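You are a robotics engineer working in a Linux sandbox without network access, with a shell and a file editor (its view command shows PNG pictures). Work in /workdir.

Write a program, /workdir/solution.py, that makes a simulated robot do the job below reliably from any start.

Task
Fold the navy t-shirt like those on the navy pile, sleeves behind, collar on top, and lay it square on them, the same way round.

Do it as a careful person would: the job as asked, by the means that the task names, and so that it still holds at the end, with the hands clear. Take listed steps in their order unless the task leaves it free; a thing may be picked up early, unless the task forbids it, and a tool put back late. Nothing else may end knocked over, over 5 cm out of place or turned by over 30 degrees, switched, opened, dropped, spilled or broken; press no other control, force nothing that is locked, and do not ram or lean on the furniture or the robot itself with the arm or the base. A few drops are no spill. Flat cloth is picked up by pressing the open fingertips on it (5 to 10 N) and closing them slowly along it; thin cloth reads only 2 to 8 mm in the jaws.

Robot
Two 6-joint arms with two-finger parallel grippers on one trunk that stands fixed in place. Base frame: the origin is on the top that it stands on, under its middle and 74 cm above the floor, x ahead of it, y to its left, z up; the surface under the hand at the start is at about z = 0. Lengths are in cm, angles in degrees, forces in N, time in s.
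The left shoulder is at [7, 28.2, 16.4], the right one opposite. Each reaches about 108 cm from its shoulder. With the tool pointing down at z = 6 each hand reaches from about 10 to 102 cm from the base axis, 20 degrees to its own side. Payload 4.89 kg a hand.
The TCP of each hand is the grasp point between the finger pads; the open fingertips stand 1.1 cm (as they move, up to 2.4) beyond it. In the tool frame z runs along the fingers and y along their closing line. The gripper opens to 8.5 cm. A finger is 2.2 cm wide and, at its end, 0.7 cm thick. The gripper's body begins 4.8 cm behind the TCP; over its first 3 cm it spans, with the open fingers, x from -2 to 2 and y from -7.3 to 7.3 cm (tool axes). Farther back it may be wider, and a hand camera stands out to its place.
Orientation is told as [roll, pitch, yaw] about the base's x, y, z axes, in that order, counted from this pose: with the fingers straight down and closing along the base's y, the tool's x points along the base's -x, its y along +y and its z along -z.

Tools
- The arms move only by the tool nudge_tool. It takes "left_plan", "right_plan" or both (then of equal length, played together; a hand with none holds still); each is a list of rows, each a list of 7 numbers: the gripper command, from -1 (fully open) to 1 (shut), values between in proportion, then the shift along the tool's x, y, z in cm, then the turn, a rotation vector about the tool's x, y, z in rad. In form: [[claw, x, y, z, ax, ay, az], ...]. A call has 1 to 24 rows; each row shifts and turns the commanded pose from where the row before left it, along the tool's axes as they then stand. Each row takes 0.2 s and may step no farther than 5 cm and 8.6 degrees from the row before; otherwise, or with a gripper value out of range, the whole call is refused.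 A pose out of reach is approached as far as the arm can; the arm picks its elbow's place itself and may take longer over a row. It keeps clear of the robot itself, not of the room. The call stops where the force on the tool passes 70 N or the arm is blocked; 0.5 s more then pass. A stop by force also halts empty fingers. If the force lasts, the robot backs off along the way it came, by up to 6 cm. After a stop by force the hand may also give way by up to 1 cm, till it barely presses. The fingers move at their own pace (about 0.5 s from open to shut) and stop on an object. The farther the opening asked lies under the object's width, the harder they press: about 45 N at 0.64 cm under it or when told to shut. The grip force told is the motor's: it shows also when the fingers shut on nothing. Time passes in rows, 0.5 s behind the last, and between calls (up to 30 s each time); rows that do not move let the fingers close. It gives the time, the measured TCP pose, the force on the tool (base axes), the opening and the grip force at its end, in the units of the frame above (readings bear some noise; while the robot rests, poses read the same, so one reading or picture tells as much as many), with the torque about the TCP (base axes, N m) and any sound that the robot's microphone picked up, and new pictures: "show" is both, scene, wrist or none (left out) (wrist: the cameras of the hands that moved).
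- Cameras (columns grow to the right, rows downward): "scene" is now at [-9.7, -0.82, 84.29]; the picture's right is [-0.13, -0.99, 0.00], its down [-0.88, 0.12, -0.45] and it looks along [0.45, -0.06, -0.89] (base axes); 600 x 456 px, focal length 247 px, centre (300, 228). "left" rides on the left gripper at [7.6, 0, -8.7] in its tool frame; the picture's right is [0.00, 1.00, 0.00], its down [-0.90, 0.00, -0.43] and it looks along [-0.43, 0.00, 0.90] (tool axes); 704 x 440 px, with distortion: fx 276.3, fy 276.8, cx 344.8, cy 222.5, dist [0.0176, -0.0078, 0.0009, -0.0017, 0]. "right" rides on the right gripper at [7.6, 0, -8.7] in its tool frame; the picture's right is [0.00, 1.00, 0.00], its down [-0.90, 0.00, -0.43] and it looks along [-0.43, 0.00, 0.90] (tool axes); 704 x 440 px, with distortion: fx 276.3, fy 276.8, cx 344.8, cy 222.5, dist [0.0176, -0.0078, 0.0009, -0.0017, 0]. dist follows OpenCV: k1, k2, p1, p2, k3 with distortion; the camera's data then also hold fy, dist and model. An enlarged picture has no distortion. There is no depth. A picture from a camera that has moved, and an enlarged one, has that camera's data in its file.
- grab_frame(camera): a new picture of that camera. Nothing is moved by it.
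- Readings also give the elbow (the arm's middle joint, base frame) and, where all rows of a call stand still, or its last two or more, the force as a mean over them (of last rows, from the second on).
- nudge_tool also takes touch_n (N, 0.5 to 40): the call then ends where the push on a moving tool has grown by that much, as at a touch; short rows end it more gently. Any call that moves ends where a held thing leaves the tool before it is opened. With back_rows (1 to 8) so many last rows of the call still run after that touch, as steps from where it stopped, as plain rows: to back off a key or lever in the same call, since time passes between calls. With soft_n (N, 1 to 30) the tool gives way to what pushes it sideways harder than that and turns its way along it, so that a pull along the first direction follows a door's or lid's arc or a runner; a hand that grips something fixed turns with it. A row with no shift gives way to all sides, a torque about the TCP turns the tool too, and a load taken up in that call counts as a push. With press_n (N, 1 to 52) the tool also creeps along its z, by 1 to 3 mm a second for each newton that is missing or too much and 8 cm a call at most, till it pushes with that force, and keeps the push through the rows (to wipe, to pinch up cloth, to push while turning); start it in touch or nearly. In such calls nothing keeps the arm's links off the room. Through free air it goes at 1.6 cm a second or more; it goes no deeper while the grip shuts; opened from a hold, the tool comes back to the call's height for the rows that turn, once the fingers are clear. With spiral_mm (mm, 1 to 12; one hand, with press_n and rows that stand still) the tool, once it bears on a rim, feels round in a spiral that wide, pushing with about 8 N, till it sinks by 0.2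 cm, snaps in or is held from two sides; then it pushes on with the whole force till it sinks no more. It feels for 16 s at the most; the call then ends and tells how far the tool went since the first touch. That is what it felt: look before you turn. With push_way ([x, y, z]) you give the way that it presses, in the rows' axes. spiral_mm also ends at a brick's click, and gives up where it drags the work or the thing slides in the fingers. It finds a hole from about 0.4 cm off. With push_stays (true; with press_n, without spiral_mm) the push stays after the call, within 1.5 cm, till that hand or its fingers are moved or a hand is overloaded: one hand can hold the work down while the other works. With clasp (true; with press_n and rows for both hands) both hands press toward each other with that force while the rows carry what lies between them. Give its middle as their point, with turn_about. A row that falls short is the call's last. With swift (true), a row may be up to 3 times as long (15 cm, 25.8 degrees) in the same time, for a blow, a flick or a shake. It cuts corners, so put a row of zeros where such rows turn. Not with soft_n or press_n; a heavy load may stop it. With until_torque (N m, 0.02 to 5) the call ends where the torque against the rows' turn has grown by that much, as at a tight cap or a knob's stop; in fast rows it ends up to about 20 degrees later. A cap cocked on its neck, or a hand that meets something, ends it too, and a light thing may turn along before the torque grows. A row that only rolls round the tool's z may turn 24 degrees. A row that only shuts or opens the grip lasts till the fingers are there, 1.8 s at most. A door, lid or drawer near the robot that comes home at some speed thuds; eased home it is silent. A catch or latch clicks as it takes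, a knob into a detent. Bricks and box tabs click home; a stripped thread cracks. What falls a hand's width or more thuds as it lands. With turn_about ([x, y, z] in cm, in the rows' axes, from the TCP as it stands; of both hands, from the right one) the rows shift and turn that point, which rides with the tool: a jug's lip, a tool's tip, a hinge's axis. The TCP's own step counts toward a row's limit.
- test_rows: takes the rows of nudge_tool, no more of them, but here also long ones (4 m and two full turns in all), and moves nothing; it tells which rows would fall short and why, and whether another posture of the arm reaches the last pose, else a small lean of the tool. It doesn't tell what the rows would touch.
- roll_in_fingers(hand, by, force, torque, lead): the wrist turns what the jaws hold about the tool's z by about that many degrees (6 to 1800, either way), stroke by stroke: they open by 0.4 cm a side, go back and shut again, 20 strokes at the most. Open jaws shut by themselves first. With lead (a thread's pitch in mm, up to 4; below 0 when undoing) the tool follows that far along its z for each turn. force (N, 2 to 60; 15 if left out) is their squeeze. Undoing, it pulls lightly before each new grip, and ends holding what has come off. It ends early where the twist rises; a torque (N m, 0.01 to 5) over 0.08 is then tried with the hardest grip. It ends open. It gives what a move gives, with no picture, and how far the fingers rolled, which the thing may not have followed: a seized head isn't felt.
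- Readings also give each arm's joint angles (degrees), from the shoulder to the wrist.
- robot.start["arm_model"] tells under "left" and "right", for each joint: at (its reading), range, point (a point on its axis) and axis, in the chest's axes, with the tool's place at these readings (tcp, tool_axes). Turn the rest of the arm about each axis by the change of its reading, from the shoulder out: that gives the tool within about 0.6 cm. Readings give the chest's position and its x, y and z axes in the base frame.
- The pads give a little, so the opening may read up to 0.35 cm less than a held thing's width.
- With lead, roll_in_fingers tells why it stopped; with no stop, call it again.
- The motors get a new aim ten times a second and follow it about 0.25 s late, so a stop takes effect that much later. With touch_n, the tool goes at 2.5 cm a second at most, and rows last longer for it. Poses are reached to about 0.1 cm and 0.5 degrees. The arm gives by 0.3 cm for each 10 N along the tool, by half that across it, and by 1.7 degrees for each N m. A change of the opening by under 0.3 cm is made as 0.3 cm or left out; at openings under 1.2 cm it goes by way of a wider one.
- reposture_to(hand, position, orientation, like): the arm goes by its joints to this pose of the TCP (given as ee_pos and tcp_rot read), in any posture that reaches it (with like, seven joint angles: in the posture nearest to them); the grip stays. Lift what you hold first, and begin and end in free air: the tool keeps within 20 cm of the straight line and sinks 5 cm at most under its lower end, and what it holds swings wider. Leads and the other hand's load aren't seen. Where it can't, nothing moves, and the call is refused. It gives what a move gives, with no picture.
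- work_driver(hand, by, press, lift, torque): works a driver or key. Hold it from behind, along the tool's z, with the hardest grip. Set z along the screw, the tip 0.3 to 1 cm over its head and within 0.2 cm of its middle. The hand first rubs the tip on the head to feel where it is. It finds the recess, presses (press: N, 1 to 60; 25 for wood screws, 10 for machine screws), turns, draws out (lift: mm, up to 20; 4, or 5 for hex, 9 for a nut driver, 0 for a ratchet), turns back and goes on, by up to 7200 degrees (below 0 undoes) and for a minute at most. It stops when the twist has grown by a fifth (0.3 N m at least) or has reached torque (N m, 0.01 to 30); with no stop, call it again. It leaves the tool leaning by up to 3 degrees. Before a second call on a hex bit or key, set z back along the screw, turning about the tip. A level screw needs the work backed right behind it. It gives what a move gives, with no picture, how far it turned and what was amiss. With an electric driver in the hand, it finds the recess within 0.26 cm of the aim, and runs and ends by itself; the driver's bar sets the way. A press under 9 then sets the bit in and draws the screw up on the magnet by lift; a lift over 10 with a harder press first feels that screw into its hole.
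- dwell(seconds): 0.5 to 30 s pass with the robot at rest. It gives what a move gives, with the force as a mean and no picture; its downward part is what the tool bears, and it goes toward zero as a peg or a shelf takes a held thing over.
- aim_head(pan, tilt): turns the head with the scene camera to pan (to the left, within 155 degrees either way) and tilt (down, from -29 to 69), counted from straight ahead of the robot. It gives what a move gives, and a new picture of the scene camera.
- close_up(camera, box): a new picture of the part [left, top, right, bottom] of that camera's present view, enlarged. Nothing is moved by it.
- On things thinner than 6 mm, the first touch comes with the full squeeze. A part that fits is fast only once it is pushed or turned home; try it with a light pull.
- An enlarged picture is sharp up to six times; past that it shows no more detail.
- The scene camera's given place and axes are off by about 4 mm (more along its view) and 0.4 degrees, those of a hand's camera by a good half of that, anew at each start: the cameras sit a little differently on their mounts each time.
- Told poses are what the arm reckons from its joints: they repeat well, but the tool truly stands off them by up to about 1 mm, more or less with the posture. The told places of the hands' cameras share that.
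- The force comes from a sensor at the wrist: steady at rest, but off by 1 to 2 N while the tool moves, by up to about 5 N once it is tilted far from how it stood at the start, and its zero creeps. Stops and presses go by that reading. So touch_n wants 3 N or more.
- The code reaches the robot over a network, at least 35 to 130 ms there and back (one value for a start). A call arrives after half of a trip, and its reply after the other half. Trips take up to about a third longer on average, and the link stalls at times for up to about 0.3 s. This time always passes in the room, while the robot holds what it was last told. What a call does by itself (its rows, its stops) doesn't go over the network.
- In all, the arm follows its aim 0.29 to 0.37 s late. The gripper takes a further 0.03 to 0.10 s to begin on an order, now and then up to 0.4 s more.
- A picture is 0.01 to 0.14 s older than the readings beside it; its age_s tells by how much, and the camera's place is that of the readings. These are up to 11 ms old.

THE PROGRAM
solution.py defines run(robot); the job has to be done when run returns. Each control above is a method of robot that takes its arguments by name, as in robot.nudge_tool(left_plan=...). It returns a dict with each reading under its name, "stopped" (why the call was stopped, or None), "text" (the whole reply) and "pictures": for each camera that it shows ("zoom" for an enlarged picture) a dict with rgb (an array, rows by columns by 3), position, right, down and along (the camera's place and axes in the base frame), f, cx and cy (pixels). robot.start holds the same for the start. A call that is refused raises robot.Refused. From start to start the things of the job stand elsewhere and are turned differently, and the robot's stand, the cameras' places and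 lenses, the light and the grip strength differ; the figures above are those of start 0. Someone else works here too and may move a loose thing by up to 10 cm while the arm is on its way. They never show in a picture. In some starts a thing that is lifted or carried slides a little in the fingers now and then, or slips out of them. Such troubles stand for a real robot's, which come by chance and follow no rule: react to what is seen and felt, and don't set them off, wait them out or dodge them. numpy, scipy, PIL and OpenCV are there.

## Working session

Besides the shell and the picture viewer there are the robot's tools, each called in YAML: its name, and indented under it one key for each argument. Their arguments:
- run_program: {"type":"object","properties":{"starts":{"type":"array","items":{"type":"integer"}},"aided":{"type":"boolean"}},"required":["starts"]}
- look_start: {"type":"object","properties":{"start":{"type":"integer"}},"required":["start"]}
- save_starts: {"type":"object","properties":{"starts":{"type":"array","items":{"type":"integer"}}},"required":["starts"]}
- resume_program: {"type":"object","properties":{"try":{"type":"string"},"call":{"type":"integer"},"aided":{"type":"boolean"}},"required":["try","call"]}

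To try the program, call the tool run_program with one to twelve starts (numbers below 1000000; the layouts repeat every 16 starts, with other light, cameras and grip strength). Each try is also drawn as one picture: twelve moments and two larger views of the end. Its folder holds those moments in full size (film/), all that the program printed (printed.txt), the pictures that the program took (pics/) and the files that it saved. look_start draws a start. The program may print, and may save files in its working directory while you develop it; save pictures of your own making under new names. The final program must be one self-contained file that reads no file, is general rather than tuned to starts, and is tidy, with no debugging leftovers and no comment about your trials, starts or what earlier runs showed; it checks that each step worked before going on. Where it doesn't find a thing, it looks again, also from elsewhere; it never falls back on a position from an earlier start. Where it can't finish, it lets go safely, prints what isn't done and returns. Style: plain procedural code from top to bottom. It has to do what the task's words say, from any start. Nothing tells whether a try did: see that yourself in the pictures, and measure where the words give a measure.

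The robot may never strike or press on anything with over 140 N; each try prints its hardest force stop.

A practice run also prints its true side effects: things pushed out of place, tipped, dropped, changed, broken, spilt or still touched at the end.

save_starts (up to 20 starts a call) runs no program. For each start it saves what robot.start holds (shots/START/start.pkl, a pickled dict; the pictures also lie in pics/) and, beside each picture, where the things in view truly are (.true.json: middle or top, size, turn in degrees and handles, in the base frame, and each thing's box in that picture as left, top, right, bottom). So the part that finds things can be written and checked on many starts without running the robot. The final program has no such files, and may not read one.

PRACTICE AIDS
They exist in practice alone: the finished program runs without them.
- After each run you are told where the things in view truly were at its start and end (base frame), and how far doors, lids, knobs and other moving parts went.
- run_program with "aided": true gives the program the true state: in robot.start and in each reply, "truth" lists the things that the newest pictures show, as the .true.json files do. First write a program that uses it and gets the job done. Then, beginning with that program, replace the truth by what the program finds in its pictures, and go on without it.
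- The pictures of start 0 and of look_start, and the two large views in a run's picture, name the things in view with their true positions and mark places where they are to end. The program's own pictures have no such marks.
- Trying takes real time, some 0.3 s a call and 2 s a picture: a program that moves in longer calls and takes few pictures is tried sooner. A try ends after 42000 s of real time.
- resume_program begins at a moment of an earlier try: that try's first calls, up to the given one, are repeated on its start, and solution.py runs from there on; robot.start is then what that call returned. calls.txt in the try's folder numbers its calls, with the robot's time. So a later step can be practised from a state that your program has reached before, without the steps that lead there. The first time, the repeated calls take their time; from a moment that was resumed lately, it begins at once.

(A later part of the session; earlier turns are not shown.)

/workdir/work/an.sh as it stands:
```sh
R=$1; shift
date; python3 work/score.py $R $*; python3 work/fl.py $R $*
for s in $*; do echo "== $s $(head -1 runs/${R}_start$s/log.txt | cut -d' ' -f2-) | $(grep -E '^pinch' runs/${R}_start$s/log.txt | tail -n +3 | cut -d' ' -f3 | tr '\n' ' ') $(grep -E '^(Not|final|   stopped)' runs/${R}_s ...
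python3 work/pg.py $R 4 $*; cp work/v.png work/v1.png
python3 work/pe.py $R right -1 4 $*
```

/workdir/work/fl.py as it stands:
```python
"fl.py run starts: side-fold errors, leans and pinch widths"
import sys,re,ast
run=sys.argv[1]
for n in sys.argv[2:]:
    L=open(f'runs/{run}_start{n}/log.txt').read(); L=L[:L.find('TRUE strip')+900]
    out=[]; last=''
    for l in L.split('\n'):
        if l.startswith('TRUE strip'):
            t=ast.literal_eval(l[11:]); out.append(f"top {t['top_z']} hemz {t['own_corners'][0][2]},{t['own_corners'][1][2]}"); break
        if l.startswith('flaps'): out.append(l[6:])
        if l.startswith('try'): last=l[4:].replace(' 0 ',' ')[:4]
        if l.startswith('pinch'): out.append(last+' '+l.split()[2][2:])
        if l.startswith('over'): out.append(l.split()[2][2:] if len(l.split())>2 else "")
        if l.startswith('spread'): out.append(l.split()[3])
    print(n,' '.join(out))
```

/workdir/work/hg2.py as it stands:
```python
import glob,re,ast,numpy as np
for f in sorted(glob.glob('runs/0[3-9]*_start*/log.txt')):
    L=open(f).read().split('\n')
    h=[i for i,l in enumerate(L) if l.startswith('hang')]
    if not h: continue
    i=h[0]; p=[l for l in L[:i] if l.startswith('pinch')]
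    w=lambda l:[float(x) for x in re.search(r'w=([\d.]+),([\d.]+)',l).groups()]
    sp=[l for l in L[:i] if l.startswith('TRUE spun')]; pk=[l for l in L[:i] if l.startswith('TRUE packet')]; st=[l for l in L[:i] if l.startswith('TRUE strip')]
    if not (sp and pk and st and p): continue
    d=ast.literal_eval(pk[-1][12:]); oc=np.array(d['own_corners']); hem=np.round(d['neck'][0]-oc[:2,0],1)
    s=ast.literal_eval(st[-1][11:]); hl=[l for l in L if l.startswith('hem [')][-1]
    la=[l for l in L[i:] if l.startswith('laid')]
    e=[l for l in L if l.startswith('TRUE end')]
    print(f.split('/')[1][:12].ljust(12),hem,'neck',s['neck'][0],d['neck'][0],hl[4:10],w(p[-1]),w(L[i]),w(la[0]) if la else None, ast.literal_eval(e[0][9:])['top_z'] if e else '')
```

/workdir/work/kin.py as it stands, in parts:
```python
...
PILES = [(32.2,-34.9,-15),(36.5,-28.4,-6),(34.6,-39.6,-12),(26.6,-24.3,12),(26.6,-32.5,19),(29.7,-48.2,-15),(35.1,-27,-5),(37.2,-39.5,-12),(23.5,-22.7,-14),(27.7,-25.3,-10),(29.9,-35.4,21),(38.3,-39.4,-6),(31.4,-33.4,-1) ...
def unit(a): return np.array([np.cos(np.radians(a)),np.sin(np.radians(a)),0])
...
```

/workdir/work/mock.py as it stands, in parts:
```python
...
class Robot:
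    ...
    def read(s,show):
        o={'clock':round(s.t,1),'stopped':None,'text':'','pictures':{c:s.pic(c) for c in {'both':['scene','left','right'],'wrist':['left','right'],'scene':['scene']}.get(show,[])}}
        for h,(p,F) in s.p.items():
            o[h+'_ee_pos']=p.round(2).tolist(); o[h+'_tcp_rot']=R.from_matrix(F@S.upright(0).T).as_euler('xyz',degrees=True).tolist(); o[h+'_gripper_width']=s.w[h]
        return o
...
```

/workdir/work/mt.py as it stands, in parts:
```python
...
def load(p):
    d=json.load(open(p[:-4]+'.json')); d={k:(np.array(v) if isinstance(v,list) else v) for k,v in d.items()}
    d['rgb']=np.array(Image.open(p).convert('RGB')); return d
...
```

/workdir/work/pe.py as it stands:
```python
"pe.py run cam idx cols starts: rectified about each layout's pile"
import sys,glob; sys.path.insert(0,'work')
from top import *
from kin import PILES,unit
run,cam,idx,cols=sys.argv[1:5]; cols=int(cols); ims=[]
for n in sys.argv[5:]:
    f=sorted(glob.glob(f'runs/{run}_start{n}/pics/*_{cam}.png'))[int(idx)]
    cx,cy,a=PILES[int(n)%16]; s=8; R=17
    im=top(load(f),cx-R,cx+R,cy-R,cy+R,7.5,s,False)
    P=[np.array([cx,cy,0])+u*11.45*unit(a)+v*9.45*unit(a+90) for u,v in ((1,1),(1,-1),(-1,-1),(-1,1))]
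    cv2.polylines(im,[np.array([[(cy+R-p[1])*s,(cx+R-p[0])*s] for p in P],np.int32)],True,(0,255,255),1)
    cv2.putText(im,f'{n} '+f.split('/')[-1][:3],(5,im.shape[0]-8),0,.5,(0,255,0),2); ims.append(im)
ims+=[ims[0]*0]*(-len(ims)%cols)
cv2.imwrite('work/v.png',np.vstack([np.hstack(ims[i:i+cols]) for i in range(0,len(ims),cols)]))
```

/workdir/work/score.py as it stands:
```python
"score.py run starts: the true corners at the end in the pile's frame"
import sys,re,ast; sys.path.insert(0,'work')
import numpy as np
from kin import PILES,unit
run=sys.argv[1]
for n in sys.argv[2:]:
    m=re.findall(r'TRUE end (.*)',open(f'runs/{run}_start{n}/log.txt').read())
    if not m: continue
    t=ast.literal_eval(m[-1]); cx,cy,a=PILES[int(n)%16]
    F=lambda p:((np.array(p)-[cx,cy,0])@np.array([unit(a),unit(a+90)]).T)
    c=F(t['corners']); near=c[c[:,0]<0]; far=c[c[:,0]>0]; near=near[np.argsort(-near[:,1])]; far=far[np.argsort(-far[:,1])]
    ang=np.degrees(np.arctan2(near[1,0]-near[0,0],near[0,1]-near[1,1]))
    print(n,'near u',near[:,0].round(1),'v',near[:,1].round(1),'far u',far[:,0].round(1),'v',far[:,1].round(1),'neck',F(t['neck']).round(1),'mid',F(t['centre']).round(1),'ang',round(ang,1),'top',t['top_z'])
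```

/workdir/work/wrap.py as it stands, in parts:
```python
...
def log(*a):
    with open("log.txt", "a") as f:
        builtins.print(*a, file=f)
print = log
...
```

run_program:
  starts: [101,99,94,102,103,104,106,107,108,109,111,112]
  aided: true

```text
start 101: the program ran to its end; ended at 151 s after 79 calls; force stops 0; side effects: none; picture: runs/056_start101/film.png
truly, at the start (base frame, cm): navy t-shirt middle [38.1, -8.0, 0.2], its own corners (two of the hem, then the upper outer ends) [[15.0, -24.7, 0.2], [15.0, 8.6, 0.2], [49.6, 17.2, 0.3], [49.6, -33.2, 0.3]], the middle of its top edge [58.4, -8.0, 0.2], 100% lying open; tissue paper pack middle [62.5, -51.0, 1.8], turned -90.0 degrees; mailing bags pack middle [62.5, 35.0, 1.8], turned -90.0 degrees; folded navy t-shirt middle [29.7, -48.2, 5.2], turned -105.0 degrees; folded navy t-shirt middle [29.4, -48.6, 3.1], turned -103.0 degrees; folded red t-shirt middle [36.5, 30.8, 3.1], turned -89.0 degrees; folded red t-shirt middle [36.9, 30.1, 1.0], turned -91.0 degrees
truly, at the end (base frame, cm): navy t-shirt middle [28.7, -47.9, 7.4], its own corners (two of the hem, then the upper outer ends) [[39.6, -47.0, 7.3], [37.1, -53.1, 7.8], [31.4, -43.8, 8.2], [31.1, -52.4, 7.2]], the middle of its top edge [38.4, -51.0, 7.0], 26% lying open; folded navy t-shirt middle [29.7, -48.2, 5.2], turned -105.0 degrees; folded navy t-shirt middle [29.4, -48.6, 3.1], turned -103.0 degrees; folded navy t-shirt middle [29.9, -49.1, 1.0], turned -106.0 degrees; tissue paper pack middle [62.5, -51.0, 1.8], turned -90.0 degrees; microfibre lens cloth middle [28.1, -91.2, 16.1], its own corners [[18.3, -82.8, 16.2], [19.6, -100.5, 16.1], [37.3, -99.3, 16.2], [36.0, -81.7, 16.1]],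 100% lying open

start 99: the program ran to its end; ended at 140 s after 75 calls; force stops 0; side effects: none; picture: runs/056_start99/film.png
truly, at the start (base frame, cm): navy t-shirt middle [38.1, 12.0, 0.2], its own corners (two of the hem, then the upper outer ends) [[15.0, -4.7, 0.2], [15.0, 28.6, 0.2], [49.6, 37.2, 0.3], [49.6, -13.2, 0.3]], the middle of its top edge [58.4, 12.0, 0.2], 100% lying open; mailing bags pack middle [62.5, 55.0, 1.8], turned -90.0 degrees; tissue paper pack middle [62.5, -31.0, 1.8], turned -90.0 degrees; folded red t-shirt middle [36.5, 50.8, 3.1], turned -89.0 degrees; folded red t-shirt middle [36.9, 50.1, 1.0], turned -91.0 degrees; folded navy t-shirt middle [26.6, -24.3, 5.2], turned -78.0 degrees; folded navy t-shirt middle [26.6, -23.9, 3.1], turned -77.0 degrees; folded navy t-shirt middle [27.3, -24.2, 1.0], turned -80.0 degrees
truly, at the end (base frame, cm): navy t-shirt middle [25.9, -24.5, 7.4], its own corners (two of the hem, then the upper outer ends) [[35.2, -19.3, 7.6], [35.3, -26.4, 7.4], [27.1, -19.3, 7.7], [29.6, -28.5, 7.2]], the middle of its top edge [36.5, -22.3, 6.8], 27% lying open; folded navy t-shirt middle [26.6, -24.3, 5.2], turned -78.0 degrees; folded navy t-shirt middle [26.6, -23.9, 3.1], turned -77.0 degrees; folded navy t-shirt middle [27.3, -24.2, 1.0], turned -80.0 degrees; tissue paper pack middle [62.5, -31.0, 1.8], turned -90.0 degrees

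start 94: the program ran to its end; ended at 137 s after 76 calls; force stops 0; side effects: none; picture: runs/056_start94/film.png
truly, at the start (base frame, cm): navy t-shirt middle [38.1, 12.0, 0.2], its own corners (two of the hem, then the upper outer ends) [[15.0, -4.7, 0.2], [15.0, 28.6, 0.2], [49.6, 37.2, 0.3], [49.6, -13.2, 0.3]], the middle of its top edge [58.4, 12.0, 0.2], 100% lying open; mailing bags pack middle [62.5, 55.0, 1.8], turned -90.0 degrees; folded red t-shirt middle [36.5, 50.8, 3.1], turned -89.0 degrees; folded red t-shirt middle [36.9, 50.1, 1.0], turned -91.0 degrees; folded navy t-shirt middle [24.2, -20.6, 5.2], turned -109.0 degrees; folded navy t-shirt middle [23.9, -20.7, 3.1], turned -108.0 degrees; folded navy t-shirt middle [24.3, -21.2, 1.0], turned -110.0 degrees; tissue paper pack middle [62.5, -31.0, 1.8], turned -90.0 degrees
truly, at the end (base frame, cm): navy t-shirt middle [23.2, -20.8, 7.4], its own corners (two of the hem, then the upper outer ends) [[33.3, -20.7, 7.2], [31.0, -25.9, 7.9], [25.2, -16.5, 8.1], [25.2, -26.1, 7.2]], the middle of its top edge [33.9, -24.2, 7.1], 27% lying open; folded navy t-shirt middle [24.2, -20.6, 5.2], turned -109.0 degrees; folded navy t-shirt middle [23.9, -20.7, 3.1], turned -108.0 degrees; folded navy t-shirt middle [24.3, -21.2, 1.0], turned -110.0 degrees; tissue paper pack middle [62.5, -31.0, 1.8], turned -90.0 degrees; folded red t-shirt middle [36.5, 50.8, 3.1], turned -89.0 degrees; folded red t-shirt middle [36.9, 50.1, 1.0], turned -91.0 degrees

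start 102: the program ran to its end; ended at 145 s after 77 calls; force stops 0; side effects: none; picture: runs/056_start102/film.png
truly, at the start (base frame, cm): navy t-shirt middle [38.1, 12.0, 0.2], its own corners (two of the hem, then the upper outer ends) [[15.0, -4.7, 0.2], [15.0, 28.6, 0.2], [49.6, 37.2, 0.3], [49.6, -13.2, 0.3]], the middle of its top edge [58.4, 12.0, 0.2], 100% lying open; mailing bags pack middle [62.5, 55.0, 1.8], turned -90.0 degrees; folded red t-shirt middle [36.5, 50.8, 3.1], turned -89.0 degrees; folded red t-shirt middle [36.9, 50.1, 1.0], turned -91.0 degrees; tissue paper pack middle [62.5, -31.0, 1.8], turned -90.0 degrees; folded navy t-shirt middle [35.1, -27.0, 5.2], turned -95.0 degrees; folded navy t-shirt middle [34.9, -27.3, 3.1], turned -94.0 degrees; folded navy t-shirt middle [35.4, -28.1, 1.0], turned -97.0 degrees
truly, at the end (base frame, cm): navy t-shirt middle [33.8, -26.9, 7.4], its own corners (two of the hem, then the upper outer ends) [[44.2, -24.5, 7.3], [43.3, -31.0, 7.8], [35.2, -22.6, 7.6], [36.6, -31.4, 7.1]], the middle of its top edge [44.7, -27.2, 7.0], 27% lying open; folded navy t-shirt middle [35.1, -27.0, 5.2], turned -95.0 degrees; folded navy t-shirt middle [34.9, -27.3, 3.1], turned -94.0 degrees; folded navy t-shirt middle [35.4, -28.1, 1.0], turned -97.0 degrees; tissue paper pack middle [62.5, -31.0, 1.8], turned -90.0 degrees

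start 103: the program ran to its end; ended at 145 s after 72 calls; force stops 0; side effects: none; picture: runs/056_start103/film.png
truly, at the start (base frame, cm): navy t-shirt middle [38.1, 2.0, 0.2], its own corners (two of the hem, then the upper outer ends) [[15.0, -14.7, 0.2], [15.0, 18.6, 0.2], [49.6, 27.2, 0.3], [49.6, -23.2, 0.3]], the middle of its top edge [58.4, 2.0, 0.2], 100% lying open; folded red t-shirt middle [36.5, 40.8, 3.1], turned -89.0 degrees; folded red t-shirt middle [36.9, 40.1, 1.0], turned -91.0 degrees; mailing bags pack middle [62.5, 45.0, 1.8], turned -90.0 degrees; folded navy t-shirt middle [37.2, -39.5, 5.2], turned -102.0 degrees; folded navy t-shirt middle [37.0, -40.1, 3.1], turned -101.0 degrees; tissue paper pack middle [62.5, -41.0, 1.8], turned -90.0 degrees; folded navy t-shirt middle [37.4, -40.6, 1.0], turned -104.0 degrees
truly, at the end (base frame, cm): navy t-shirt middle [36.3, -38.9, 7.4], its own corners (two of the hem, then the upper outer ends) [[46.4, -36.7, 7.2], [44.5, -44.5, 7.8], [38.7, -33.9, 7.6], [39.1, -43.8, 7.2]], the middle of its top edge [47.1, -41.9, 6.5], 27% lying open; folded navy t-shirt middle [37.2, -39.5, 5.2], turned -102.0 degrees; folded navy t-shirt middle [37.0, -40.1, 3.1], turned -101.0 degrees; folded navy t-shirt middle [37.4, -40.6, 1.0], turned -104.0 degrees; tissue paper pack middle [62.5, -41.0, 1.8], turned -90.0 degrees; lens cleaner pump middle [61.8, -77.0, 28.0], slid to -0.0 (shut 0.0, open 0.6); lens cleaner bottle middle [61.8, -77.0, 21.4], turned -70.0 degrees
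truly, parts that move: lens cleaner pump slides from 0 (shut) to 6 (open) mm: -0 at the start, -0 to -0 on the way, -0 at the end

start 104: the program ran to its end; ended at 147 s after 78 calls; force stops 0; side effects: none; picture: runs/056_start104/film.png
truly, at the start (base frame, cm): navy t-shirt middle [38.1, 12.0, 0.2], its own corners (two of the hem, then the upper outer ends) [[15.0, -4.7, 0.2], [15.0, 28.6, 0.2], [49.6, 37.2, 0.3], [49.6, -13.2, 0.3]], the middle of its top edge [58.4, 12.0, 0.2], 100% lying open; mailing bags pack middle [62.5, 55.0, 1.8], turned -90.0 degrees; folded red t-shirt middle [36.5, 50.8, 3.1], turned -89.0 degrees; folded red t-shirt middle [36.9, 50.1, 1.0], turned -91.0 degrees; tissue paper pack middle [62.5, -31.0, 1.8], turned -90.0 degrees; folded navy t-shirt middle [23.5, -22.7, 5.2], turned -104.0 degrees
truly, at the end (base frame, cm): navy t-shirt middle [22.7, -22.4, 7.5], its own corners (two of the hem, then the upper outer ends) [[32.5, -22.1, 7.6], [30.5, -27.5, 7.1], [25.2, -18.8, 8.5], [25.1, -27.8, 7.3]], the middle of its top edge [33.1, -25.3, 6.5], 27% lying open; folded navy t-shirt middle [23.6, -22.8, 5.2], turned -104.0 degrees; folded navy t-shirt middle [23.3, -23.3, 3.1], turned -103.0 degrees; folded navy t-shirt middle [23.7, -23.8, 1.0], turned -105.0 degrees; tissue paper pack middle [62.5, -31.0, 1.8], turned -90.0 degrees

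start 106: the program ran to its end; ended at 147 s after 73 calls; force stops 0; side effects: none; picture: runs/056_start106/film.png
truly, at the start (base frame, cm): navy t-shirt middle [38.1, 2.0, 0.2], its own corners (two of the hem, then the upper outer ends) [[15.0, -14.7, 0.2], [15.0, 18.6, 0.2], [49.6, 27.2, 0.3], [49.6, -23.2, 0.3]], the middle of its top edge [58.4, 2.0, 0.2], 100% lying open; mailing bags pack middle [62.5, 45.0, 1.8], turned -90.0 degrees; tissue paper pack middle [62.5, -41.0, 1.8], turned -90.0 degrees; folded red t-shirt middle [36.5, 40.8, 3.1], turned -89.0 degrees; folded red t-shirt middle [36.9, 40.1, 1.0], turned -91.0 degrees; folded navy t-shirt middle [29.9, -35.4, 5.2], turned -69.0 degrees; folded navy t-shirt middle [29.8, -35.7, 3.1], turned -68.0 degrees; folded navy t-shirt middle [30.6, -35.8, 1.0], turned -70.0 degrees
truly, at the end (base frame, cm): navy t-shirt middle [28.7, -36.0, 7.5], its own corners (two of the hem, then the upper outer ends) [[37.2, -30.2, 7.1], [37.4, -35.7, 7.1], [28.4, -31.7, 7.8], [34.3, -39.3, 7.2]], the middle of its top edge [38.8, -31.5, 6.4], 27% lying open; folded navy t-shirt middle [29.9, -35.4, 5.2], turned -69.0 degrees; folded navy t-shirt middle [29.8, -35.7, 3.1], turned -68.0 degrees; folded navy t-shirt middle [30.6, -35.8, 1.0], turned -70.0 degrees; tissue paper pack middle [62.5, -41.0, 1.8], turned -90.0 degrees

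start 107: the program ran to its end; ended at 155 s after 76 calls; force stops 0; side effects: none; picture: runs/056_start107/film.png
truly, at the start (base frame, cm): navy t-shirt middle [38.1, -3.0, 0.2], its own corners (two of the hem, then the upper outer ends) [[15.0, -19.7, 0.2], [15.0, 13.6, 0.2], [49.6, 22.2, 0.3], [49.6, -28.2, 0.3]], the middle of its top edge [58.4, -3.0, 0.2], 100% lying open; mailing bags pack middle [62.5, 40.0, 1.8], turned -90.0 degrees; folded navy t-shirt middle [38.3, -39.4, 5.2], turned -96.0 degrees; tissue paper pack middle [62.5, -46.0, 1.8], turned -90.0 degrees; folded navy t-shirt middle [38.1, -39.9, 3.1], turned -95.0 degrees; folded red t-shirt middle [36.5, 35.8, 3.1], turned -89.0 degrees; folded red t-shirt middle [36.9, 35.1, 1.0], turned -91.0 degrees; folded navy t-shirt middle [38.6, -40.7, 1.0], turned -98.0 degrees
truly, at the end (base frame, cm): navy t-shirt middle [36.8, -39.3, 7.4], its own corners (two of the hem, then the upper outer ends) [[46.5, -38.1, 7.5], [45.5, -44.2, 7.3], [39.9, -34.7, 7.7], [40.1, -44.5, 7.2]], the middle of its top edge [47.5, -41.2, 6.8], 27% lying open; folded navy t-shirt middle [38.3, -39.5, 5.2], turned -96.0 degrees; folded navy t-shirt middle [38.1, -39.9, 3.1], turned -95.0 degrees; folded navy t-shirt middle [38.6, -40.7, 1.0], turned -98.0 degrees; tissue paper pack middle [62.5, -46.0, 1.8], turned -90.0 degrees

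start 108: the program ran to its end; ended at 153 s after 77 calls; force stops 0; side effects: none; picture: runs/056_start108/film.png
truly, at the start (base frame, cm): navy t-shirt middle [33.1, 7.0, 0.2], its own corners (two of the hem, then the upper outer ends) [[10.0, -9.7, 0.2], [10.0, 23.6, 0.2], [44.6, 32.2, 0.3], [44.6, -18.2, 0.3]], the middle of its top edge [53.4, 7.0, 0.2], 100% lying open; mailing bags pack middle [57.5, 50.0, 1.8], turned -90.0 degrees; tissue paper pack middle [57.5, -36.0, 1.8], turned -90.0 degrees; folded red t-shirt middle [31.5, 45.8, 3.1], turned -89.0 degrees; folded red t-shirt middle [31.9, 45.1, 1.0], turned -91.0 degrees; folded navy t-shirt middle [31.4, -33.4, 5.2], turned -91.0 degrees; folded navy t-shirt middle [31.4, -33.4, 3.1], turned -90.0 degrees; folded navy t-shirt middle [31.8, -34.1, 1.0], turned -92.0 degrees
truly, at the end (base frame, cm): navy t-shirt middle [30.4, -33.0, 7.4], its own corners (two of the hem, then the upper outer ends) [[39.9, -29.8, 7.6], [39.9, -36.3, 7.2], [31.0, -28.9, 7.6], [33.3, -36.8, 7.0]], the middle of its top edge [41.4, -33.5, 7.1], 28% lying open; folded navy t-shirt middle [31.4, -33.4, 5.2], turned -91.0 degrees; folded navy t-shirt middle [31.4, -33.4, 3.1], turned -90.0 degrees; folded navy t-shirt middle [31.8, -34.1, 1.0], turned -92.0 degrees; tissue paper pack middle [57.5, -36.0, 1.8], turned -90.0 degrees; lens cleaner pump middle [56.8, -72.0, 28.0], slid to -0.0 (shut 0.0, open 0.6); lens cleaner bottle middle [56.8, -72.0, 21.4], turned -70.0 degrees
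truly, parts that move: lens cleaner pump slides from 0 (shut) to 6 (open) mm: -0 at the start, -0 to -0 on the way, -0 at the end

start 109: the program ran to its end; ended at 141 s after 72 calls; force stops 0; side effects: none; picture: runs/056_start109/film.png
truly, at the start (base frame, cm): navy t-shirt middle [38.1, 2.0, 0.2], its own corners (two of the hem, then the upper outer ends) [[15.0, -14.7, 0.2], [15.0, 18.6, 0.2], [49.6, 27.2, 0.3], [49.6, -23.2, 0.3]], the middle of its top edge [58.4, 2.0, 0.2], 100% lying open; tissue paper pack middle [62.5, -41.0, 1.8], turned -90.0 degrees; folded red t-shirt middle [36.5, 40.8, 3.1], turned -89.0 degrees; folded red t-shirt middle [36.9, 40.1, 1.0], turned -91.0 degrees; mailing bags pack middle [62.5, 45.0, 1.8], turned -90.0 degrees; folded navy t-shirt middle [32.7, -40.5, 5.2], turned -113.0 degrees
truly, at the end (base frame, cm): navy t-shirt middle [31.3, -40.4, 7.4], its own corners (two of the hem, then the upper outer ends) [[41.7, -40.5, 7.2], [38.3, -48.3, 7.6], [32.8, -37.3, 7.7], [33.3, -45.6, 6.9]], the middle of its top edge [41.5, -45.1, 6.4], 28% lying open; folded navy t-shirt middle [32.7, -40.5, 5.2], turned -113.0 degrees; folded navy t-shirt middle [32.4, -40.3, 3.1], turned -112.0 degrees; folded navy t-shirt middle [32.7, -40.8, 1.0], turned -115.0 degrees; tissue paper pack middle [62.5, -41.0, 1.8], turned -90.0 degrees; lens cleaner bottle middle [61.8, -77.0, 21.4], turned -70.0 degrees

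start 111: the program ran to its end; ended at 144 s after 76 calls; force stops 0; side effects: none; picture: runs/056_start111/film.png
truly, at the start (base frame, cm): navy t-shirt middle [38.1, 12.0, 0.2], its own corners (two of the hem, then the upper outer ends) [[15.0, -4.7, 0.2], [15.0, 28.6, 0.2], [49.6, 37.2, 0.3], [49.6, -13.2, 0.3]], the middle of its top edge [58.4, 12.0, 0.2], 100% lying open; folded red t-shirt middle [36.5, 50.8, 3.1], turned -89.0 degrees; folded red t-shirt middle [36.9, 50.1, 1.0], turned -91.0 degrees; mailing bags pack middle [62.5, 55.0, 1.8], turned -90.0 degrees; tissue paper pack middle [62.5, -31.0, 1.8], turned -90.0 degrees; folded navy t-shirt middle [27.4, -25.9, 5.2], turned -89.0 degrees; folded navy t-shirt middle [27.5, -25.7, 3.1], turned -88.0 degrees
truly, at the end (base frame, cm): navy t-shirt middle [26.9, -25.5, 7.4], its own corners (two of the hem, then the upper outer ends) [[36.5, -21.5, 7.2], [36.0, -28.9, 7.2], [28.2, -20.0, 7.5], [30.6, -29.9, 7.5]], the middle of its top edge [37.9, -26.0, 6.4], 26% lying open; folded navy t-shirt middle [27.5, -25.9, 5.2], turned -89.0 degrees; folded navy t-shirt middle [27.5, -25.7, 3.1], turned -88.0 degrees; folded navy t-shirt middle [28.0, -26.5, 1.0], turned -90.0 degrees; tissue paper pack middle [62.5, -31.0, 1.8], turned -90.0 degrees

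start 112: the program ran to its end; ended at 147 s after 71 calls; force stops 0; side effects: none; picture: runs/056_start112/film.png
truly, at the start (base frame, cm): navy t-shirt middle [38.1, 2.0, 0.2], its own corners (two of the hem, then the upper outer ends) [[15.0, -14.7, 0.2], [15.0, 18.6, 0.2], [49.6, 27.2, 0.3], [49.6, -23.2, 0.3]], the middle of its top edge [58.4, 2.0, 0.2], 100% lying open; folded navy t-shirt middle [32.2, -34.9, 5.2], turned -105.0 degrees; folded navy t-shirt middle [32.0, -35.4, 3.1], turned -103.0 degrees; mailing bags pack middle [62.5, 45.0, 1.8], turned -90.0 degrees; tissue paper pack middle [62.5, -41.0, 1.8], turned -90.0 degrees; folded navy t-shirt middle [32.4, -35.9, 1.0], turned -106.0 degrees; folded red t-shirt middle [36.5, 40.8, 3.1], turned -89.0 degrees; folded red t-shirt middle [36.9, 40.1, 1.0], turned -91.0 degrees
truly, at the end (base frame, cm): navy t-shirt middle [31.8, -34.4, 7.5], its own corners (two of the hem, then the upper outer ends) [[41.6, -33.9, 7.8], [38.7, -39.6, 7.2], [33.4, -31.1, 8.2], [33.6, -39.1, 7.6]], the middle of its top edge [42.3, -37.5, 6.4], 27% lying open; folded navy t-shirt middle [32.3, -34.9, 5.2], turned -105.0 degrees; folded navy t-shirt middle [32.0, -35.4, 3.1], turned -103.0 degrees; folded navy t-shirt middle [32.4, -35.9, 1.0], turned -106.0 degrees; tissue paper pack middle [62.5, -41.0, 1.8], turned -90.0 degrees
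```

```bash
cd /workdir; S="101 99 94 102 103 104 106 107 108 109 111 112"; sh work/an.sh 056 $S | grep -v '^[0-9]* \['; python3 work/hg2.py | grep ^056; grep -h REAL runs/056*/log.txt | sort -k2 -n -r | head -8; grep -h "^spread" runs/056_start10[1-3]/log.txt | cut -c1-140; grep -c "^drawn" runs/056*/log.txt | tr '\n' ' '; grep -h "^wrong" runs/056*/log.txt | sort -k3 -n -r | head -3;  grep -h "^collar" runs/056*/log.txt | tr '\n' ' '
```

```text
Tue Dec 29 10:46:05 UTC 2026
101 near u [-10.2 -10.1] v [ 9.4 -9.3] far u [8.9 9.7] v [ 9.3 -8.7] neck [ 9.1 -0.5] mid [-1.  0.] ang 0.1 top 10.3
99 near u [ -9.7 -10.4] v [ 9.6 -9. ] far u [9.9 9.4] v [ 8.7 -9.2] neck [10.1 -0.1] mid [-0.7 -0.1] ang -2.1 top 9.5
94 near u [-10.5  -9.9] v [ 9.  -9.9] far u [9.2 9.4] v [ 8.9 -9.1] neck [10.3 -0.2] mid [-0.9 -0.5] ang 1.7 top 9.7
102 near u [-10.5 -11.2] v [ 9.5 -9.3] far u [9.  8.7] v [ 8.9 -9.7] neck [9.6 0.6] mid [-1.3 -0. ] ang -2.3 top 9.7
103 near u [-10.   -9.9] v [10.  -8.6] far u [9.9 8.9] v [ 8.9 -9.2] neck [10.2 -0.3] mid [-1.   0.4] ang 0.2 top 10.0
104 near u [ -9.6 -10.5] v [ 9.9 -8.8] far u [9.3 8.5] v [ 9.1 -9.3] neck [ 9.9 -0.2] mid [-0.8  0.1] ang -2.8 top 9.9
106 near u [-10.5 -11. ] v [ 9.2 -8.6] far u [9.2 8.6] v [ 9.1 -8.5] neck [9.7 0.5] mid [-1.3 -0.1] ang -1.6 top 9.8
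107 near u [-10.3 -11. ] v [ 9.7 -8.9] far u [8.9 8.2] v [ 8.4 -9.8] neck [ 9.3 -0.8] mid [-1.5 -0.1] ang -2.3 top 9.7
108 near u [-10.7 -10.4] v [ 9.8 -9.2] far u [8.7 9.3] v [10.3 -8.2] neck [10.   0.1] mid [-1.   0.4] ang 0.7 top 9.9
109 near u [-11.  -10.2] v [ 9.6 -8.9] far u [9.3 8.4] v [  8.6 -10.5] neck [ 9.9 -0.8] mid [-1.3 -0.5] ang 2.4 top 9.8
111 near u [-9.5 -9.7] v [ 9.8 -9. ] far u [10.2  9.7] v [ 9.1 -9.1] neck [10.5 -0.3] mid [-0.5  0.4] ang -0.4 top 9.7
112 near u [ -9.  -10.1] v [10.4 -8.6] far u [10.4  9.5] v [ 9.3 -8.8] neck [10.4  0.1] mid [-0.5  0.4] ang -3.3 top 9.9
== 101 {} | w=0.32,0.32 w=0.72,0.79  final 0.4 0.5 
== 99 {} | w=0.31,0.29 w=0.81,0.81  final 0.7 0.1 
== 94 {} | w=0.51,0.36 w=0.91,0.84  final 0.8 0.4 
== 102 {} | w=0.33,0.33 w=0.84,0.75  final 0.3 0.7 
== 103 {} | w=0.32,0.32 w=0.83,0.83  final 1.3 0.5 
== 104 {} | w=0.28,0.32 w=0.84,0.76  final 0.9 0.3 
== 106 {} | w=0.26,0.33 w=0.89,0.89  final 0.7 0.8 
== 107 {} | w=0.32,0.36 w=0.76,0.76  final 0.7 0.6 
== 108 {} | w=0.29,0.36 w=0.84,0.79  final 0.9 0.2 
== 109 {} | w=0.33,0.33 w=0.85,0.88  final 1.4 0.1 
== 111 {} | w=0.32,0.32 w=0.8,0.76  final 0.9 0.5 
== 112 {} | w=0.35,0.35 w=0.94,0.88  final 1.2 1.0 
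056_start101 [2.4 2.1] neck 58.0 57.7 [59.   [0.72, 0.79] [0.72, 0.76] [0.72, 0.76] 10.3
056_start102 [2.4 2.3] neck 58.0 57.6 [59.2  [0.84, 0.75] [0.81, 0.72] [0.81, 0.72] 9.7
056_start103 [3.  2.7] neck 58.0 58.0 [59.   [0.83, 0.83] [0.8, 0.8] [0.8, 0.83] 10.0
056_start104 [3.1 3.1] neck 57.9 57.9 [59.2  [0.84, 0.76] [0.84, 0.76] [0.8, 0.8] 9.9
056_start106 [3.  3.9] neck 58.0 57.8 [59.1  [0.89, 0.89] [0.82, 0.82] [0.79, 0.82] 9.8
056_start107 [3.4 2.8] neck 58.2 58.6 [58.9  [0.76, 0.76] [0.76, 0.72] [0.8, 0.76] 9.7
056_start108 [2.9 3.2] neck 58.0 58.4 [59.1  [0.84, 0.79] [0.79, 0.76] [0.79, 0.76] 9.9
056_start109 [2.8 2.3] neck 58.1 57.9 [59.   [0.85, 0.88] [0.85, 0.85] [0.81, 0.81] 9.8
056_start111 [2.3 2.7] neck 58.0 57.9 [59.3  [0.8, 0.76] [0.76, 0.72] [0.8, 0.76] 9.7
056_start112 [3.1 3.7] neck 58.1 57.9 [59.2  [0.94, 0.88] [0.91, 0.84] [0.88, 0.84] 9.9
056_start94  [2.9 2.7] neck 57.9 58.0 [58.8  [0.91, 0.84] [0.87, 0.8] [0.84, 0.8] 9.7
056_start99  [2.4 2.9] neck 58.1 58.2 [59.2  [0.81, 0.81] [0.75, 0.75] [0.81, 0.81] 9.5
REAL 480 14 {'show': 'none'} 135.0
REAL 444 5 {'show': 'none'} 132.1
REAL 411 5 {'press_n': 5} 136.8
REAL 387 19 {'show': 'none'} 122.0
REAL 371 6 {'show': 'none'} 46.6
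REAL 368 20 {'show': 'none'} 121.3
REAL 360 20 {'show': 'none'} 118.0
REAL 351 20 {'show': 'none'} 120.5
spread t=39.1 w=5.76,5.72 z=2.59,2.48  [(3.7, -0.7, 0.03), (5.5, -0.4, 0.15)]
spread t=64.6 w=5.47,5.69 z=2.76,2.61  [(6.8, -2.1, 0.18), (6.2, -0.6, 0.23)]
spread t=91.3 w=5.72,5.47 z=2.95,2.88  [(5.5, -0.4, 0.23), (7.1, -1.8, 0.29)]
spread t=144.9 w=5.36,5.4 z=9.26,9.31  [(6.2, -3.1, 0.22), (5.1, -1.9, 0.23)]
spread t=34.6 w=5.49,5.73 z=2.8,2.53  [(7.2, -2.3, 0.22), (4.4, -0.2, 0.15)]
spread t=59.1 w=5.43,5.43 z=2.85,2.6  [(6.5, -1.7, 0.17), (5.5, -1.7, 0.17)]
spread t=85.5 w=5.73,5.76 z=3.02,2.93  [(6.0, -1.8, 0.2), (5.5, -0.1, 0.21)]
spread t=138.8 w=5.37,5.4 z=9.31,9.2  [(5.4, -2.3, 0.15), (5.6, -1.8, 0.18)]
spread t=34.1 w=5.76,5.76 z=2.59,2.52  [(5.6, -0.7, 0.12), (5.5, -0.2, 0.19)]
spread t=58.6 w=5.47,5.47 z=2.77,2.62  [(5.6, -2.3, 0.07), (5.2, -0.9, 0.21)]
spread t=85.1 w=5.47,5.47 z=3.03,2.91  [(5.2, -2.2, 0.12), (5.4, -2.1, 0.15)]
spread t=138.5 w=5.41,5.41 z=9.16,9.28  [(6.5, -2.8, 0.12), (5.9, -1.3, 0.09)]
runs/056_start101/log.txt:0 runs/056_start102/log.txt:0 runs/056_start103/log.txt:0 runs/056_start104/log.txt:0 runs/056_start106/log.txt:0 runs/056_start107/log.txt:0 runs/056_start108/log.txt:0 runs/056_start109/log.txt:0 runs/056_start111/log.txt:0 runs/056_start112/log.txt:0 runs/056_start94/log.txt:0 runs/056_start99/log.txt:0 wrong right 3.1
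wrong right 2.8
wrong right 2.8
collar 0.05 collar 0.02 collar 0.07 collar 0.03 collar 0.03 collar 0.03 collar 0.05 collar 0.03 collar 0.06 collar 0.03 collar 0.05 collar 0.04 
```

View /workdir/work/v.png

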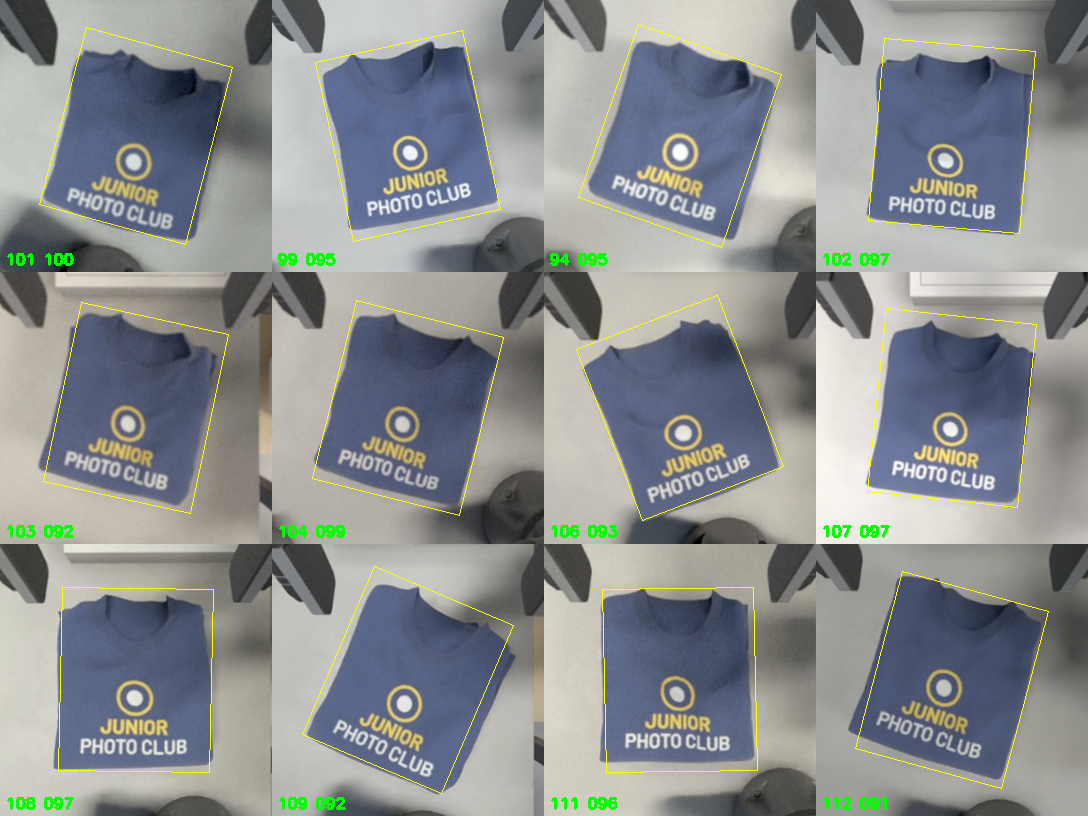

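```bash
cd /workdir; cat work/score.py | head -40; ls shots | head -3; python3 - <<'E'
import json,glob
f=sorted(glob.glob('shots/*/pics/*scene*.true.json'))[0]
for t in json.load(open(f)):
    if 'navy' in t['name']: print(t)
E
grep -h -E "^(TRUE (spun|laid|freed|end)|shape|height)" runs/056_start101/log.txt | cut -c1-330
```

```text
"score.py run starts: the true corners at the end in the pile's frame"
import sys,re,ast; sys.path.insert(0,'work')
import numpy as np
from kin import PILES,unit
run=sys.argv[1]
for n in sys.argv[2:]:
    m=re.findall(r'TRUE end (.*)',open(f'runs/{run}_start{n}/log.txt').read())
    if not m: continue
    t=ast.literal_eval(m[-1]); cx,cy,a=PILES[int(n)%16]
    F=lambda p:((np.array(p)-[cx,cy,0])@np.array([unit(a),unit(a+90)]).T)
    c=F(t['corners']); near=c[c[:,0]<0]; far=c[c[:,0]>0]; near=near[np.argsort(-near[:,1])]; far=far[np.argsort(-far[:,1])]
    ang=np.degrees(np.arctan2(near[1,0]-near[0,0],near[0,1]-near[1,1]))
    print(n,'near u',near[:,0].round(1),'v',near[:,1].round(1),'far u',far[:,0].round(1),'v',far[:,1].round(1),'neck',F(t['neck']).round(1),'mid',F(t['centre']).round(1),'ang',round(ang,1),'top',t['top_z'])
0
1
10
shape [ 29.1 -48.4   0. ] -13.4 22.0 18.3 [39.92  3.02] 0.914
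height 5.9 print 35.5 [-4.4  1.9  0. ]
shape [47.2 -9.2  0. ] 2.1 23.5 20.0 [58.2  4.6] 0.904
shape [ 47.3 -10.4   0. ] -177.3 22.9 20.3 [ 7.82 61.4 ] 0.896
TRUE spun {'centre': [48.5, -9.7, 1.1], 'corners': [[57.9, -0.4, 1.4], [37.7, -0.5, 0.5], [38.0, -19.3, 0.6], [58.9, -18.8, 1.4]], 'own_corners': [[39.3, -6.8, 0.6], [39.0, -13.5, 0.9], [45.3, -4.9, 0.6], [44.8, -13.9, 0.9]], 'neck': [37.0, -10.4, 0.2], 'top_z': 3.2}
shape [ 29.1 -48.4   0. ] -13.4 22.0 18.4 [37.73  2.99] 0.914
shape [ 47.3 -10.4   0. ] -177.3 22.9 20.3 [ 7.82 61.4 ] 0.896
TRUE laid {'centre': [28.2, -48.0, 7.7], 'corners': [[22.4, -36.6, 7.7], [17.4, -54.6, 6.3], [31.5, -58.5, 7.2], [36.4, -40.7, 9.2]], 'own_corners': [[34.1, -45.8, 10.7], [32.5, -52.6, 10.5], [31.6, -44.1, 8.1], [31.0, -52.7, 6.7]], 'neck': [31.9, -49.8, 8.1], 'top_z': 11.2}
TRUE freed {'centre': [28.5, -47.9, 7.5], 'corners': [[22.2, -36.5, 7.3], [17.5, -54.6, 6.3], [36.8, -59.0, 7.2], [40.9, -41.8, 6.7]], 'own_corners': [[39.5, -47.1, 7.6], [36.9, -53.2, 8.0], [31.4, -43.8, 8.3], [31.1, -52.4, 7.1]], 'neck': [33.7, -50.1, 8.3], 'top_z': 12.1}
shape [ 28.8 -48.2   0. ] -12.9 20.8 18.9 [25.29  2.63] 0.912
height 9.1 print 26.8 [-4.6  1.7  0. ]
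TRUE end {'centre': [28.7, -47.9, 7.4], 'corners': [[22.3, -36.5, 7.3], [17.5, -54.6, 6.3], [36.8, -59.1, 7.1], [40.7, -41.5, 7.5]], 'own_corners': [[39.6, -47.0, 7.3], [37.1, -53.1, 7.8], [31.4, -43.8, 8.2], [31.1, -52.4, 7.2]], 'neck': [38.4, -51.0, 7.0], 'top_z': 10.3}Traceback (most recent call last):
  File "<stdin>", line 4, in <module>
TypeError: string indices must be integers, not 'str'
```

```bash
cd /workdir; python3 - <<'E'
import json,glob,re,ast,numpy as np
f=sorted(glob.glob('shots/*/pics/*scene*.true.json'))[0]
d=json.load(open(f)); 
for k,v in d.items():
    if isinstance(v,list):
        for t in v:
            if 'navy' in t.get('name',''): print(t)
    else: print(k,v)
for r in ('044','045','053','054','056'):
  for f in sorted(glob.glob(f'runs/{r}_start*/log.txt')):
    L=open(f).read().split('\n'); sh=[l for l in L if l.startswith('shape')]
    if not any(l.startswith('final') for l in L): continue
    g=lambda l:[float(x) for x in re.search(r'\] (\S+) (\S+) (\S+) \[',l).groups()]
    if r=='056': print(f[5:17],g(sh[0])[1:],g(sh[-2])[1:],g(sh[-1])[1:])
E
```

```text
time_s 0.0
{'name': 'navy t-shirt', 'centre': [38.1, 2.0, 0.2], 'corners': [[49.6, 27.2, 0.3], [15.0, 18.6, 0.2], [15.0, -14.7, 0.2], [49.6, -23.2, 0.3]], 'top_z': 0.8, 'own_corners': [[15.0, -14.7, 0.2], [15.0, 18.6, 0.2], [49.6, 27.2, 0.3], [49.6, -23.2, 0.3]], 'lies_open': 1.0, 'neck': [58.4, 2.0, 0.2], 'box': [211, 172, 338, 281]}
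{'name': 'folded navy t-shirt', 'centre': [32.2, -34.9, 5.2], 'size': [18.9, 22.9, 2.1], 'yaw': -105.0, 'tilt': 0, 'foot_top_z': [4.2, 6.2], 'box': [353, 188, 403, 243]}
{'name': 'folded navy t-shirt', 'centre': [32.0, -35.4, 3.1], 'size': [18.9, 22.9, 2.1], 'yaw': -103.0, 'tilt': 0, 'foot_top_z': [1.8, 4.3], 'box': [352, 196, 401, 246]}
{'name': 'folded navy t-shirt', 'centre': [32.4, -35.9, 1.0], 'size': [18.9, 22.9, 2.1], 'yaw': -106.0, 'tilt': 0, 'foot_top_z': [-0.2, 2.2], 'box': [353, 232, 399, 248]}
056_start101 [22.0, 18.3] [22.9, 20.3] [20.8, 18.9]
056_start102 [22.2, 18.2] [23.5, 19.8] [21.2, 19.0]
056_start103 [21.9, 18.2] [23.4, 20.2] [21.6, 19.2]
056_start104 [22.0, 18.4] [24.1, 19.1] [21.4, 19.1]
056_start106 [22.0, 18.4] [23.7, 19.1] [21.5, 18.7]
056_start107 [22.2, 18.3] [23.0, 19.1] [21.7, 19.3]
056_start108 [21.9, 18.3] [23.9, 19.8] [21.2, 19.4]
056_start109 [22.0, 18.3] [23.4, 20.2] [22.0, 19.4]
056_start111 [22.0, 18.4] [23.2, 19.8] [21.3, 19.1]
056_start112 [22.1, 18.4] [24.4, 19.5] [21.1, 19.4]
056_start94/ [21.9, 18.3] [23.3, 18.9] [21.3, 19.0]
056_start99/ [22.3, 18.4] [23.1, 19.2] [21.4, 18.9]
```

```bash
cd /workdir; cat > work/ln.py <<'E'
import sys,re,ast,glob; sys.path.insert(0,'work')
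import numpy as np
from kin import PILES,unit
rows=[]
for f in sorted(sum((glob.glob(f'runs/{r}_start*/log.txt') for r in sys.argv[1:]),[])):
    T=open(f).read(); n=int(f.split('start')[1].split('/')[0])
    e=re.findall(r'TRUE end (.*)',T); s=re.findall(r'TRUE spun (.*)',T)
    if not e or 'Not done' in T: continue
    t=ast.literal_eval(e[-1]); p=ast.literal_eval(s[-1]); cx,cy,a=PILES[n%16]
    F=lambda q:((np.array(q)-[cx,cy,0])@np.array([unit(a),unit(a+90)]).T)
    c=F(t['corners']); near=c[c[:,0]<0][:,0]; far=c[c[:,0]>0][:,0]
    pc=np.array(p['corners']); fold=np.sort(pc[:,0])[2:].mean()
    r=[fold-p['neck'][0], fold-np.array(p['own_corners'])[:2,0].mean(), F(t['neck'])[0]-near.mean(), F(t['own_corners'])[:2,0].mean()-near.mean(), near.mean(), near.min(), F(t['neck'])[0], far.max(), t['neck'][2], t['top_z']]
    rows.append(r)
    if len(sys.argv)<3: print(n,np.round(r,1))
R=np.array(rows); print(len(R),'chestT hemT chestP hemP near nearmin neck farmax neckz top'); print(R.mean(0).round(2)); print(R.std(0).round(2)); print(R.min(0).round(2))
print('slope chestP on (chestT-hemT)',np.polyfit(R[:,0]-R[:,1],R[:,2],1).round(2),'top',np.polyfit(R[:,0]-R[:,1],R[:,-1],1).round(2))
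E
python3 work/ln.py 056; python3 work/ln.py 040 044 045 054; python3 work/ln.py 051 053; cat work/pe.py
```

```text
101 [ 21.4  19.2  19.3  19.  -10.2 -10.2   9.1   9.7   7.   10.3]
102 [ 20.9  18.4  20.4  19.5 -10.9 -11.2   9.6   9.    7.    9.7]
103 [ 21.7  18.8  20.2  18.3 -10.  -10.   10.2   9.9   6.5  10. ]
104 [ 21.8  18.6  20.   18.3 -10.  -10.5   9.9   9.3   6.5   9.9]
106 [ 22.1  18.5  20.5  18.6 -10.8 -11.    9.7   9.2   6.4   9.8]
107 [ 21.6  18.7  20.   18.5 -10.6 -11.    9.3   8.9   6.8   9.7]
108 [ 21.7  18.7  20.6  19.  -10.6 -10.7  10.    9.3   7.1   9.9]
109 [ 21.8  19.2  20.5  18.9 -10.6 -11.    9.9   9.3   6.4   9.8]
111 [21.4 18.8 20.1 18.5 -9.6 -9.7 10.5 10.2  6.4  9.7]
112 [ 22.   18.6  20.   17.7  -9.6 -10.1  10.4  10.4   6.4   9.9]
94 [ 21.5  18.6  20.6  18.6 -10.2 -10.5  10.3   9.4   7.1   9.7]
99 [ 21.2  18.6  20.2  18.8 -10.1 -10.4  10.1   9.9   6.8   9.5]
12 chestT hemT chestP hemP near nearmin neck farmax neckz top
[ 21.58  18.74  20.18  18.64 -10.25 -10.53   9.93   9.53   6.7    9.83]
[0.3  0.23 0.35 0.44 0.42 0.46 0.41 0.46 0.28 0.19]
[ 20.95  18.45  19.28  17.72 -10.85 -11.23   9.13   8.87   6.4    9.5 ]
slope chestP on (chestT-hemT) [ 0.35 19.17] top [-0.08 10.07]
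40 chestT hemT chestP hemP near nearmin neck farmax neckz top
[ 21.71  18.7   20.12  18.56 -10.27 -10.56   9.85   9.44   6.73   9.88]
[0.38 0.48 0.49 0.67 0.46 0.48 0.41 0.66 0.38 0.31]
[ 20.9   17.1   19.04  16.91 -11.11 -11.65   8.75   8.41   6.4    9.4 ]
slope chestP on (chestT-hemT) [ 0.34 19.08] top [0.1  9.58]
12 chestT hemT chestP hemP near nearmin neck farmax neckz top
[ 21.59  18.67  20.13  18.75 -10.4  -10.72   9.73   9.48   6.83   9.68]
[0.26 0.46 0.45 0.54 0.39 0.42 0.28 0.38 0.47 0.22]
[ 21.2   17.55  19.39  17.79 -11.13 -11.25   9.11   8.95   6.4    9.4 ]
slope chestP on (chestT-hemT) [ 0.25 19.4 ] top [0.26 8.92]
"pe.py run cam idx cols starts: rectified about each layout's pile"
import sys,glob; sys.path.insert(0,'work')
from top import *
from kin import PILES,unit
run,cam,idx,cols=sys.argv[1:5]; cols=int(cols); ims=[]
for n in sys.argv[5:]:
    f=sorted(glob.glob(f'runs/{run}_start{n}/pics/*_{cam}.png'))[int(idx)]
    cx,cy,a=PILES[int(n)%16]; s=8; R=17
    im=top(load(f),cx-R,cx+R,cy-R,cy+R,7.5,s,False)
    P=[np.array([cx,cy,0])+u*11.45*unit(a)+v*9.45*unit(a+90) for u,v in ((1,1),(1,-1),(-1,-1),(-1,1))]
    cv2.polylines(im,[np.array([[(cy+R-p[1])*s,(cx+R-p[0])*s] for p in P],np.int32)],True,(0,255,255),1)
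    cv2.putText(im,f'{n} '+f.split('/')[-1][:3],(5,im.shape[0]-8),0,.5,(0,255,0),2); ims.append(im)
ims+=[ims[0]*0]*(-len(ims)%cols)
cv2.imwrite('work/v.png',np.vstack([np.hstack(ims[i:i+cols]) for i in range(0,len(ims),cols)]))
```

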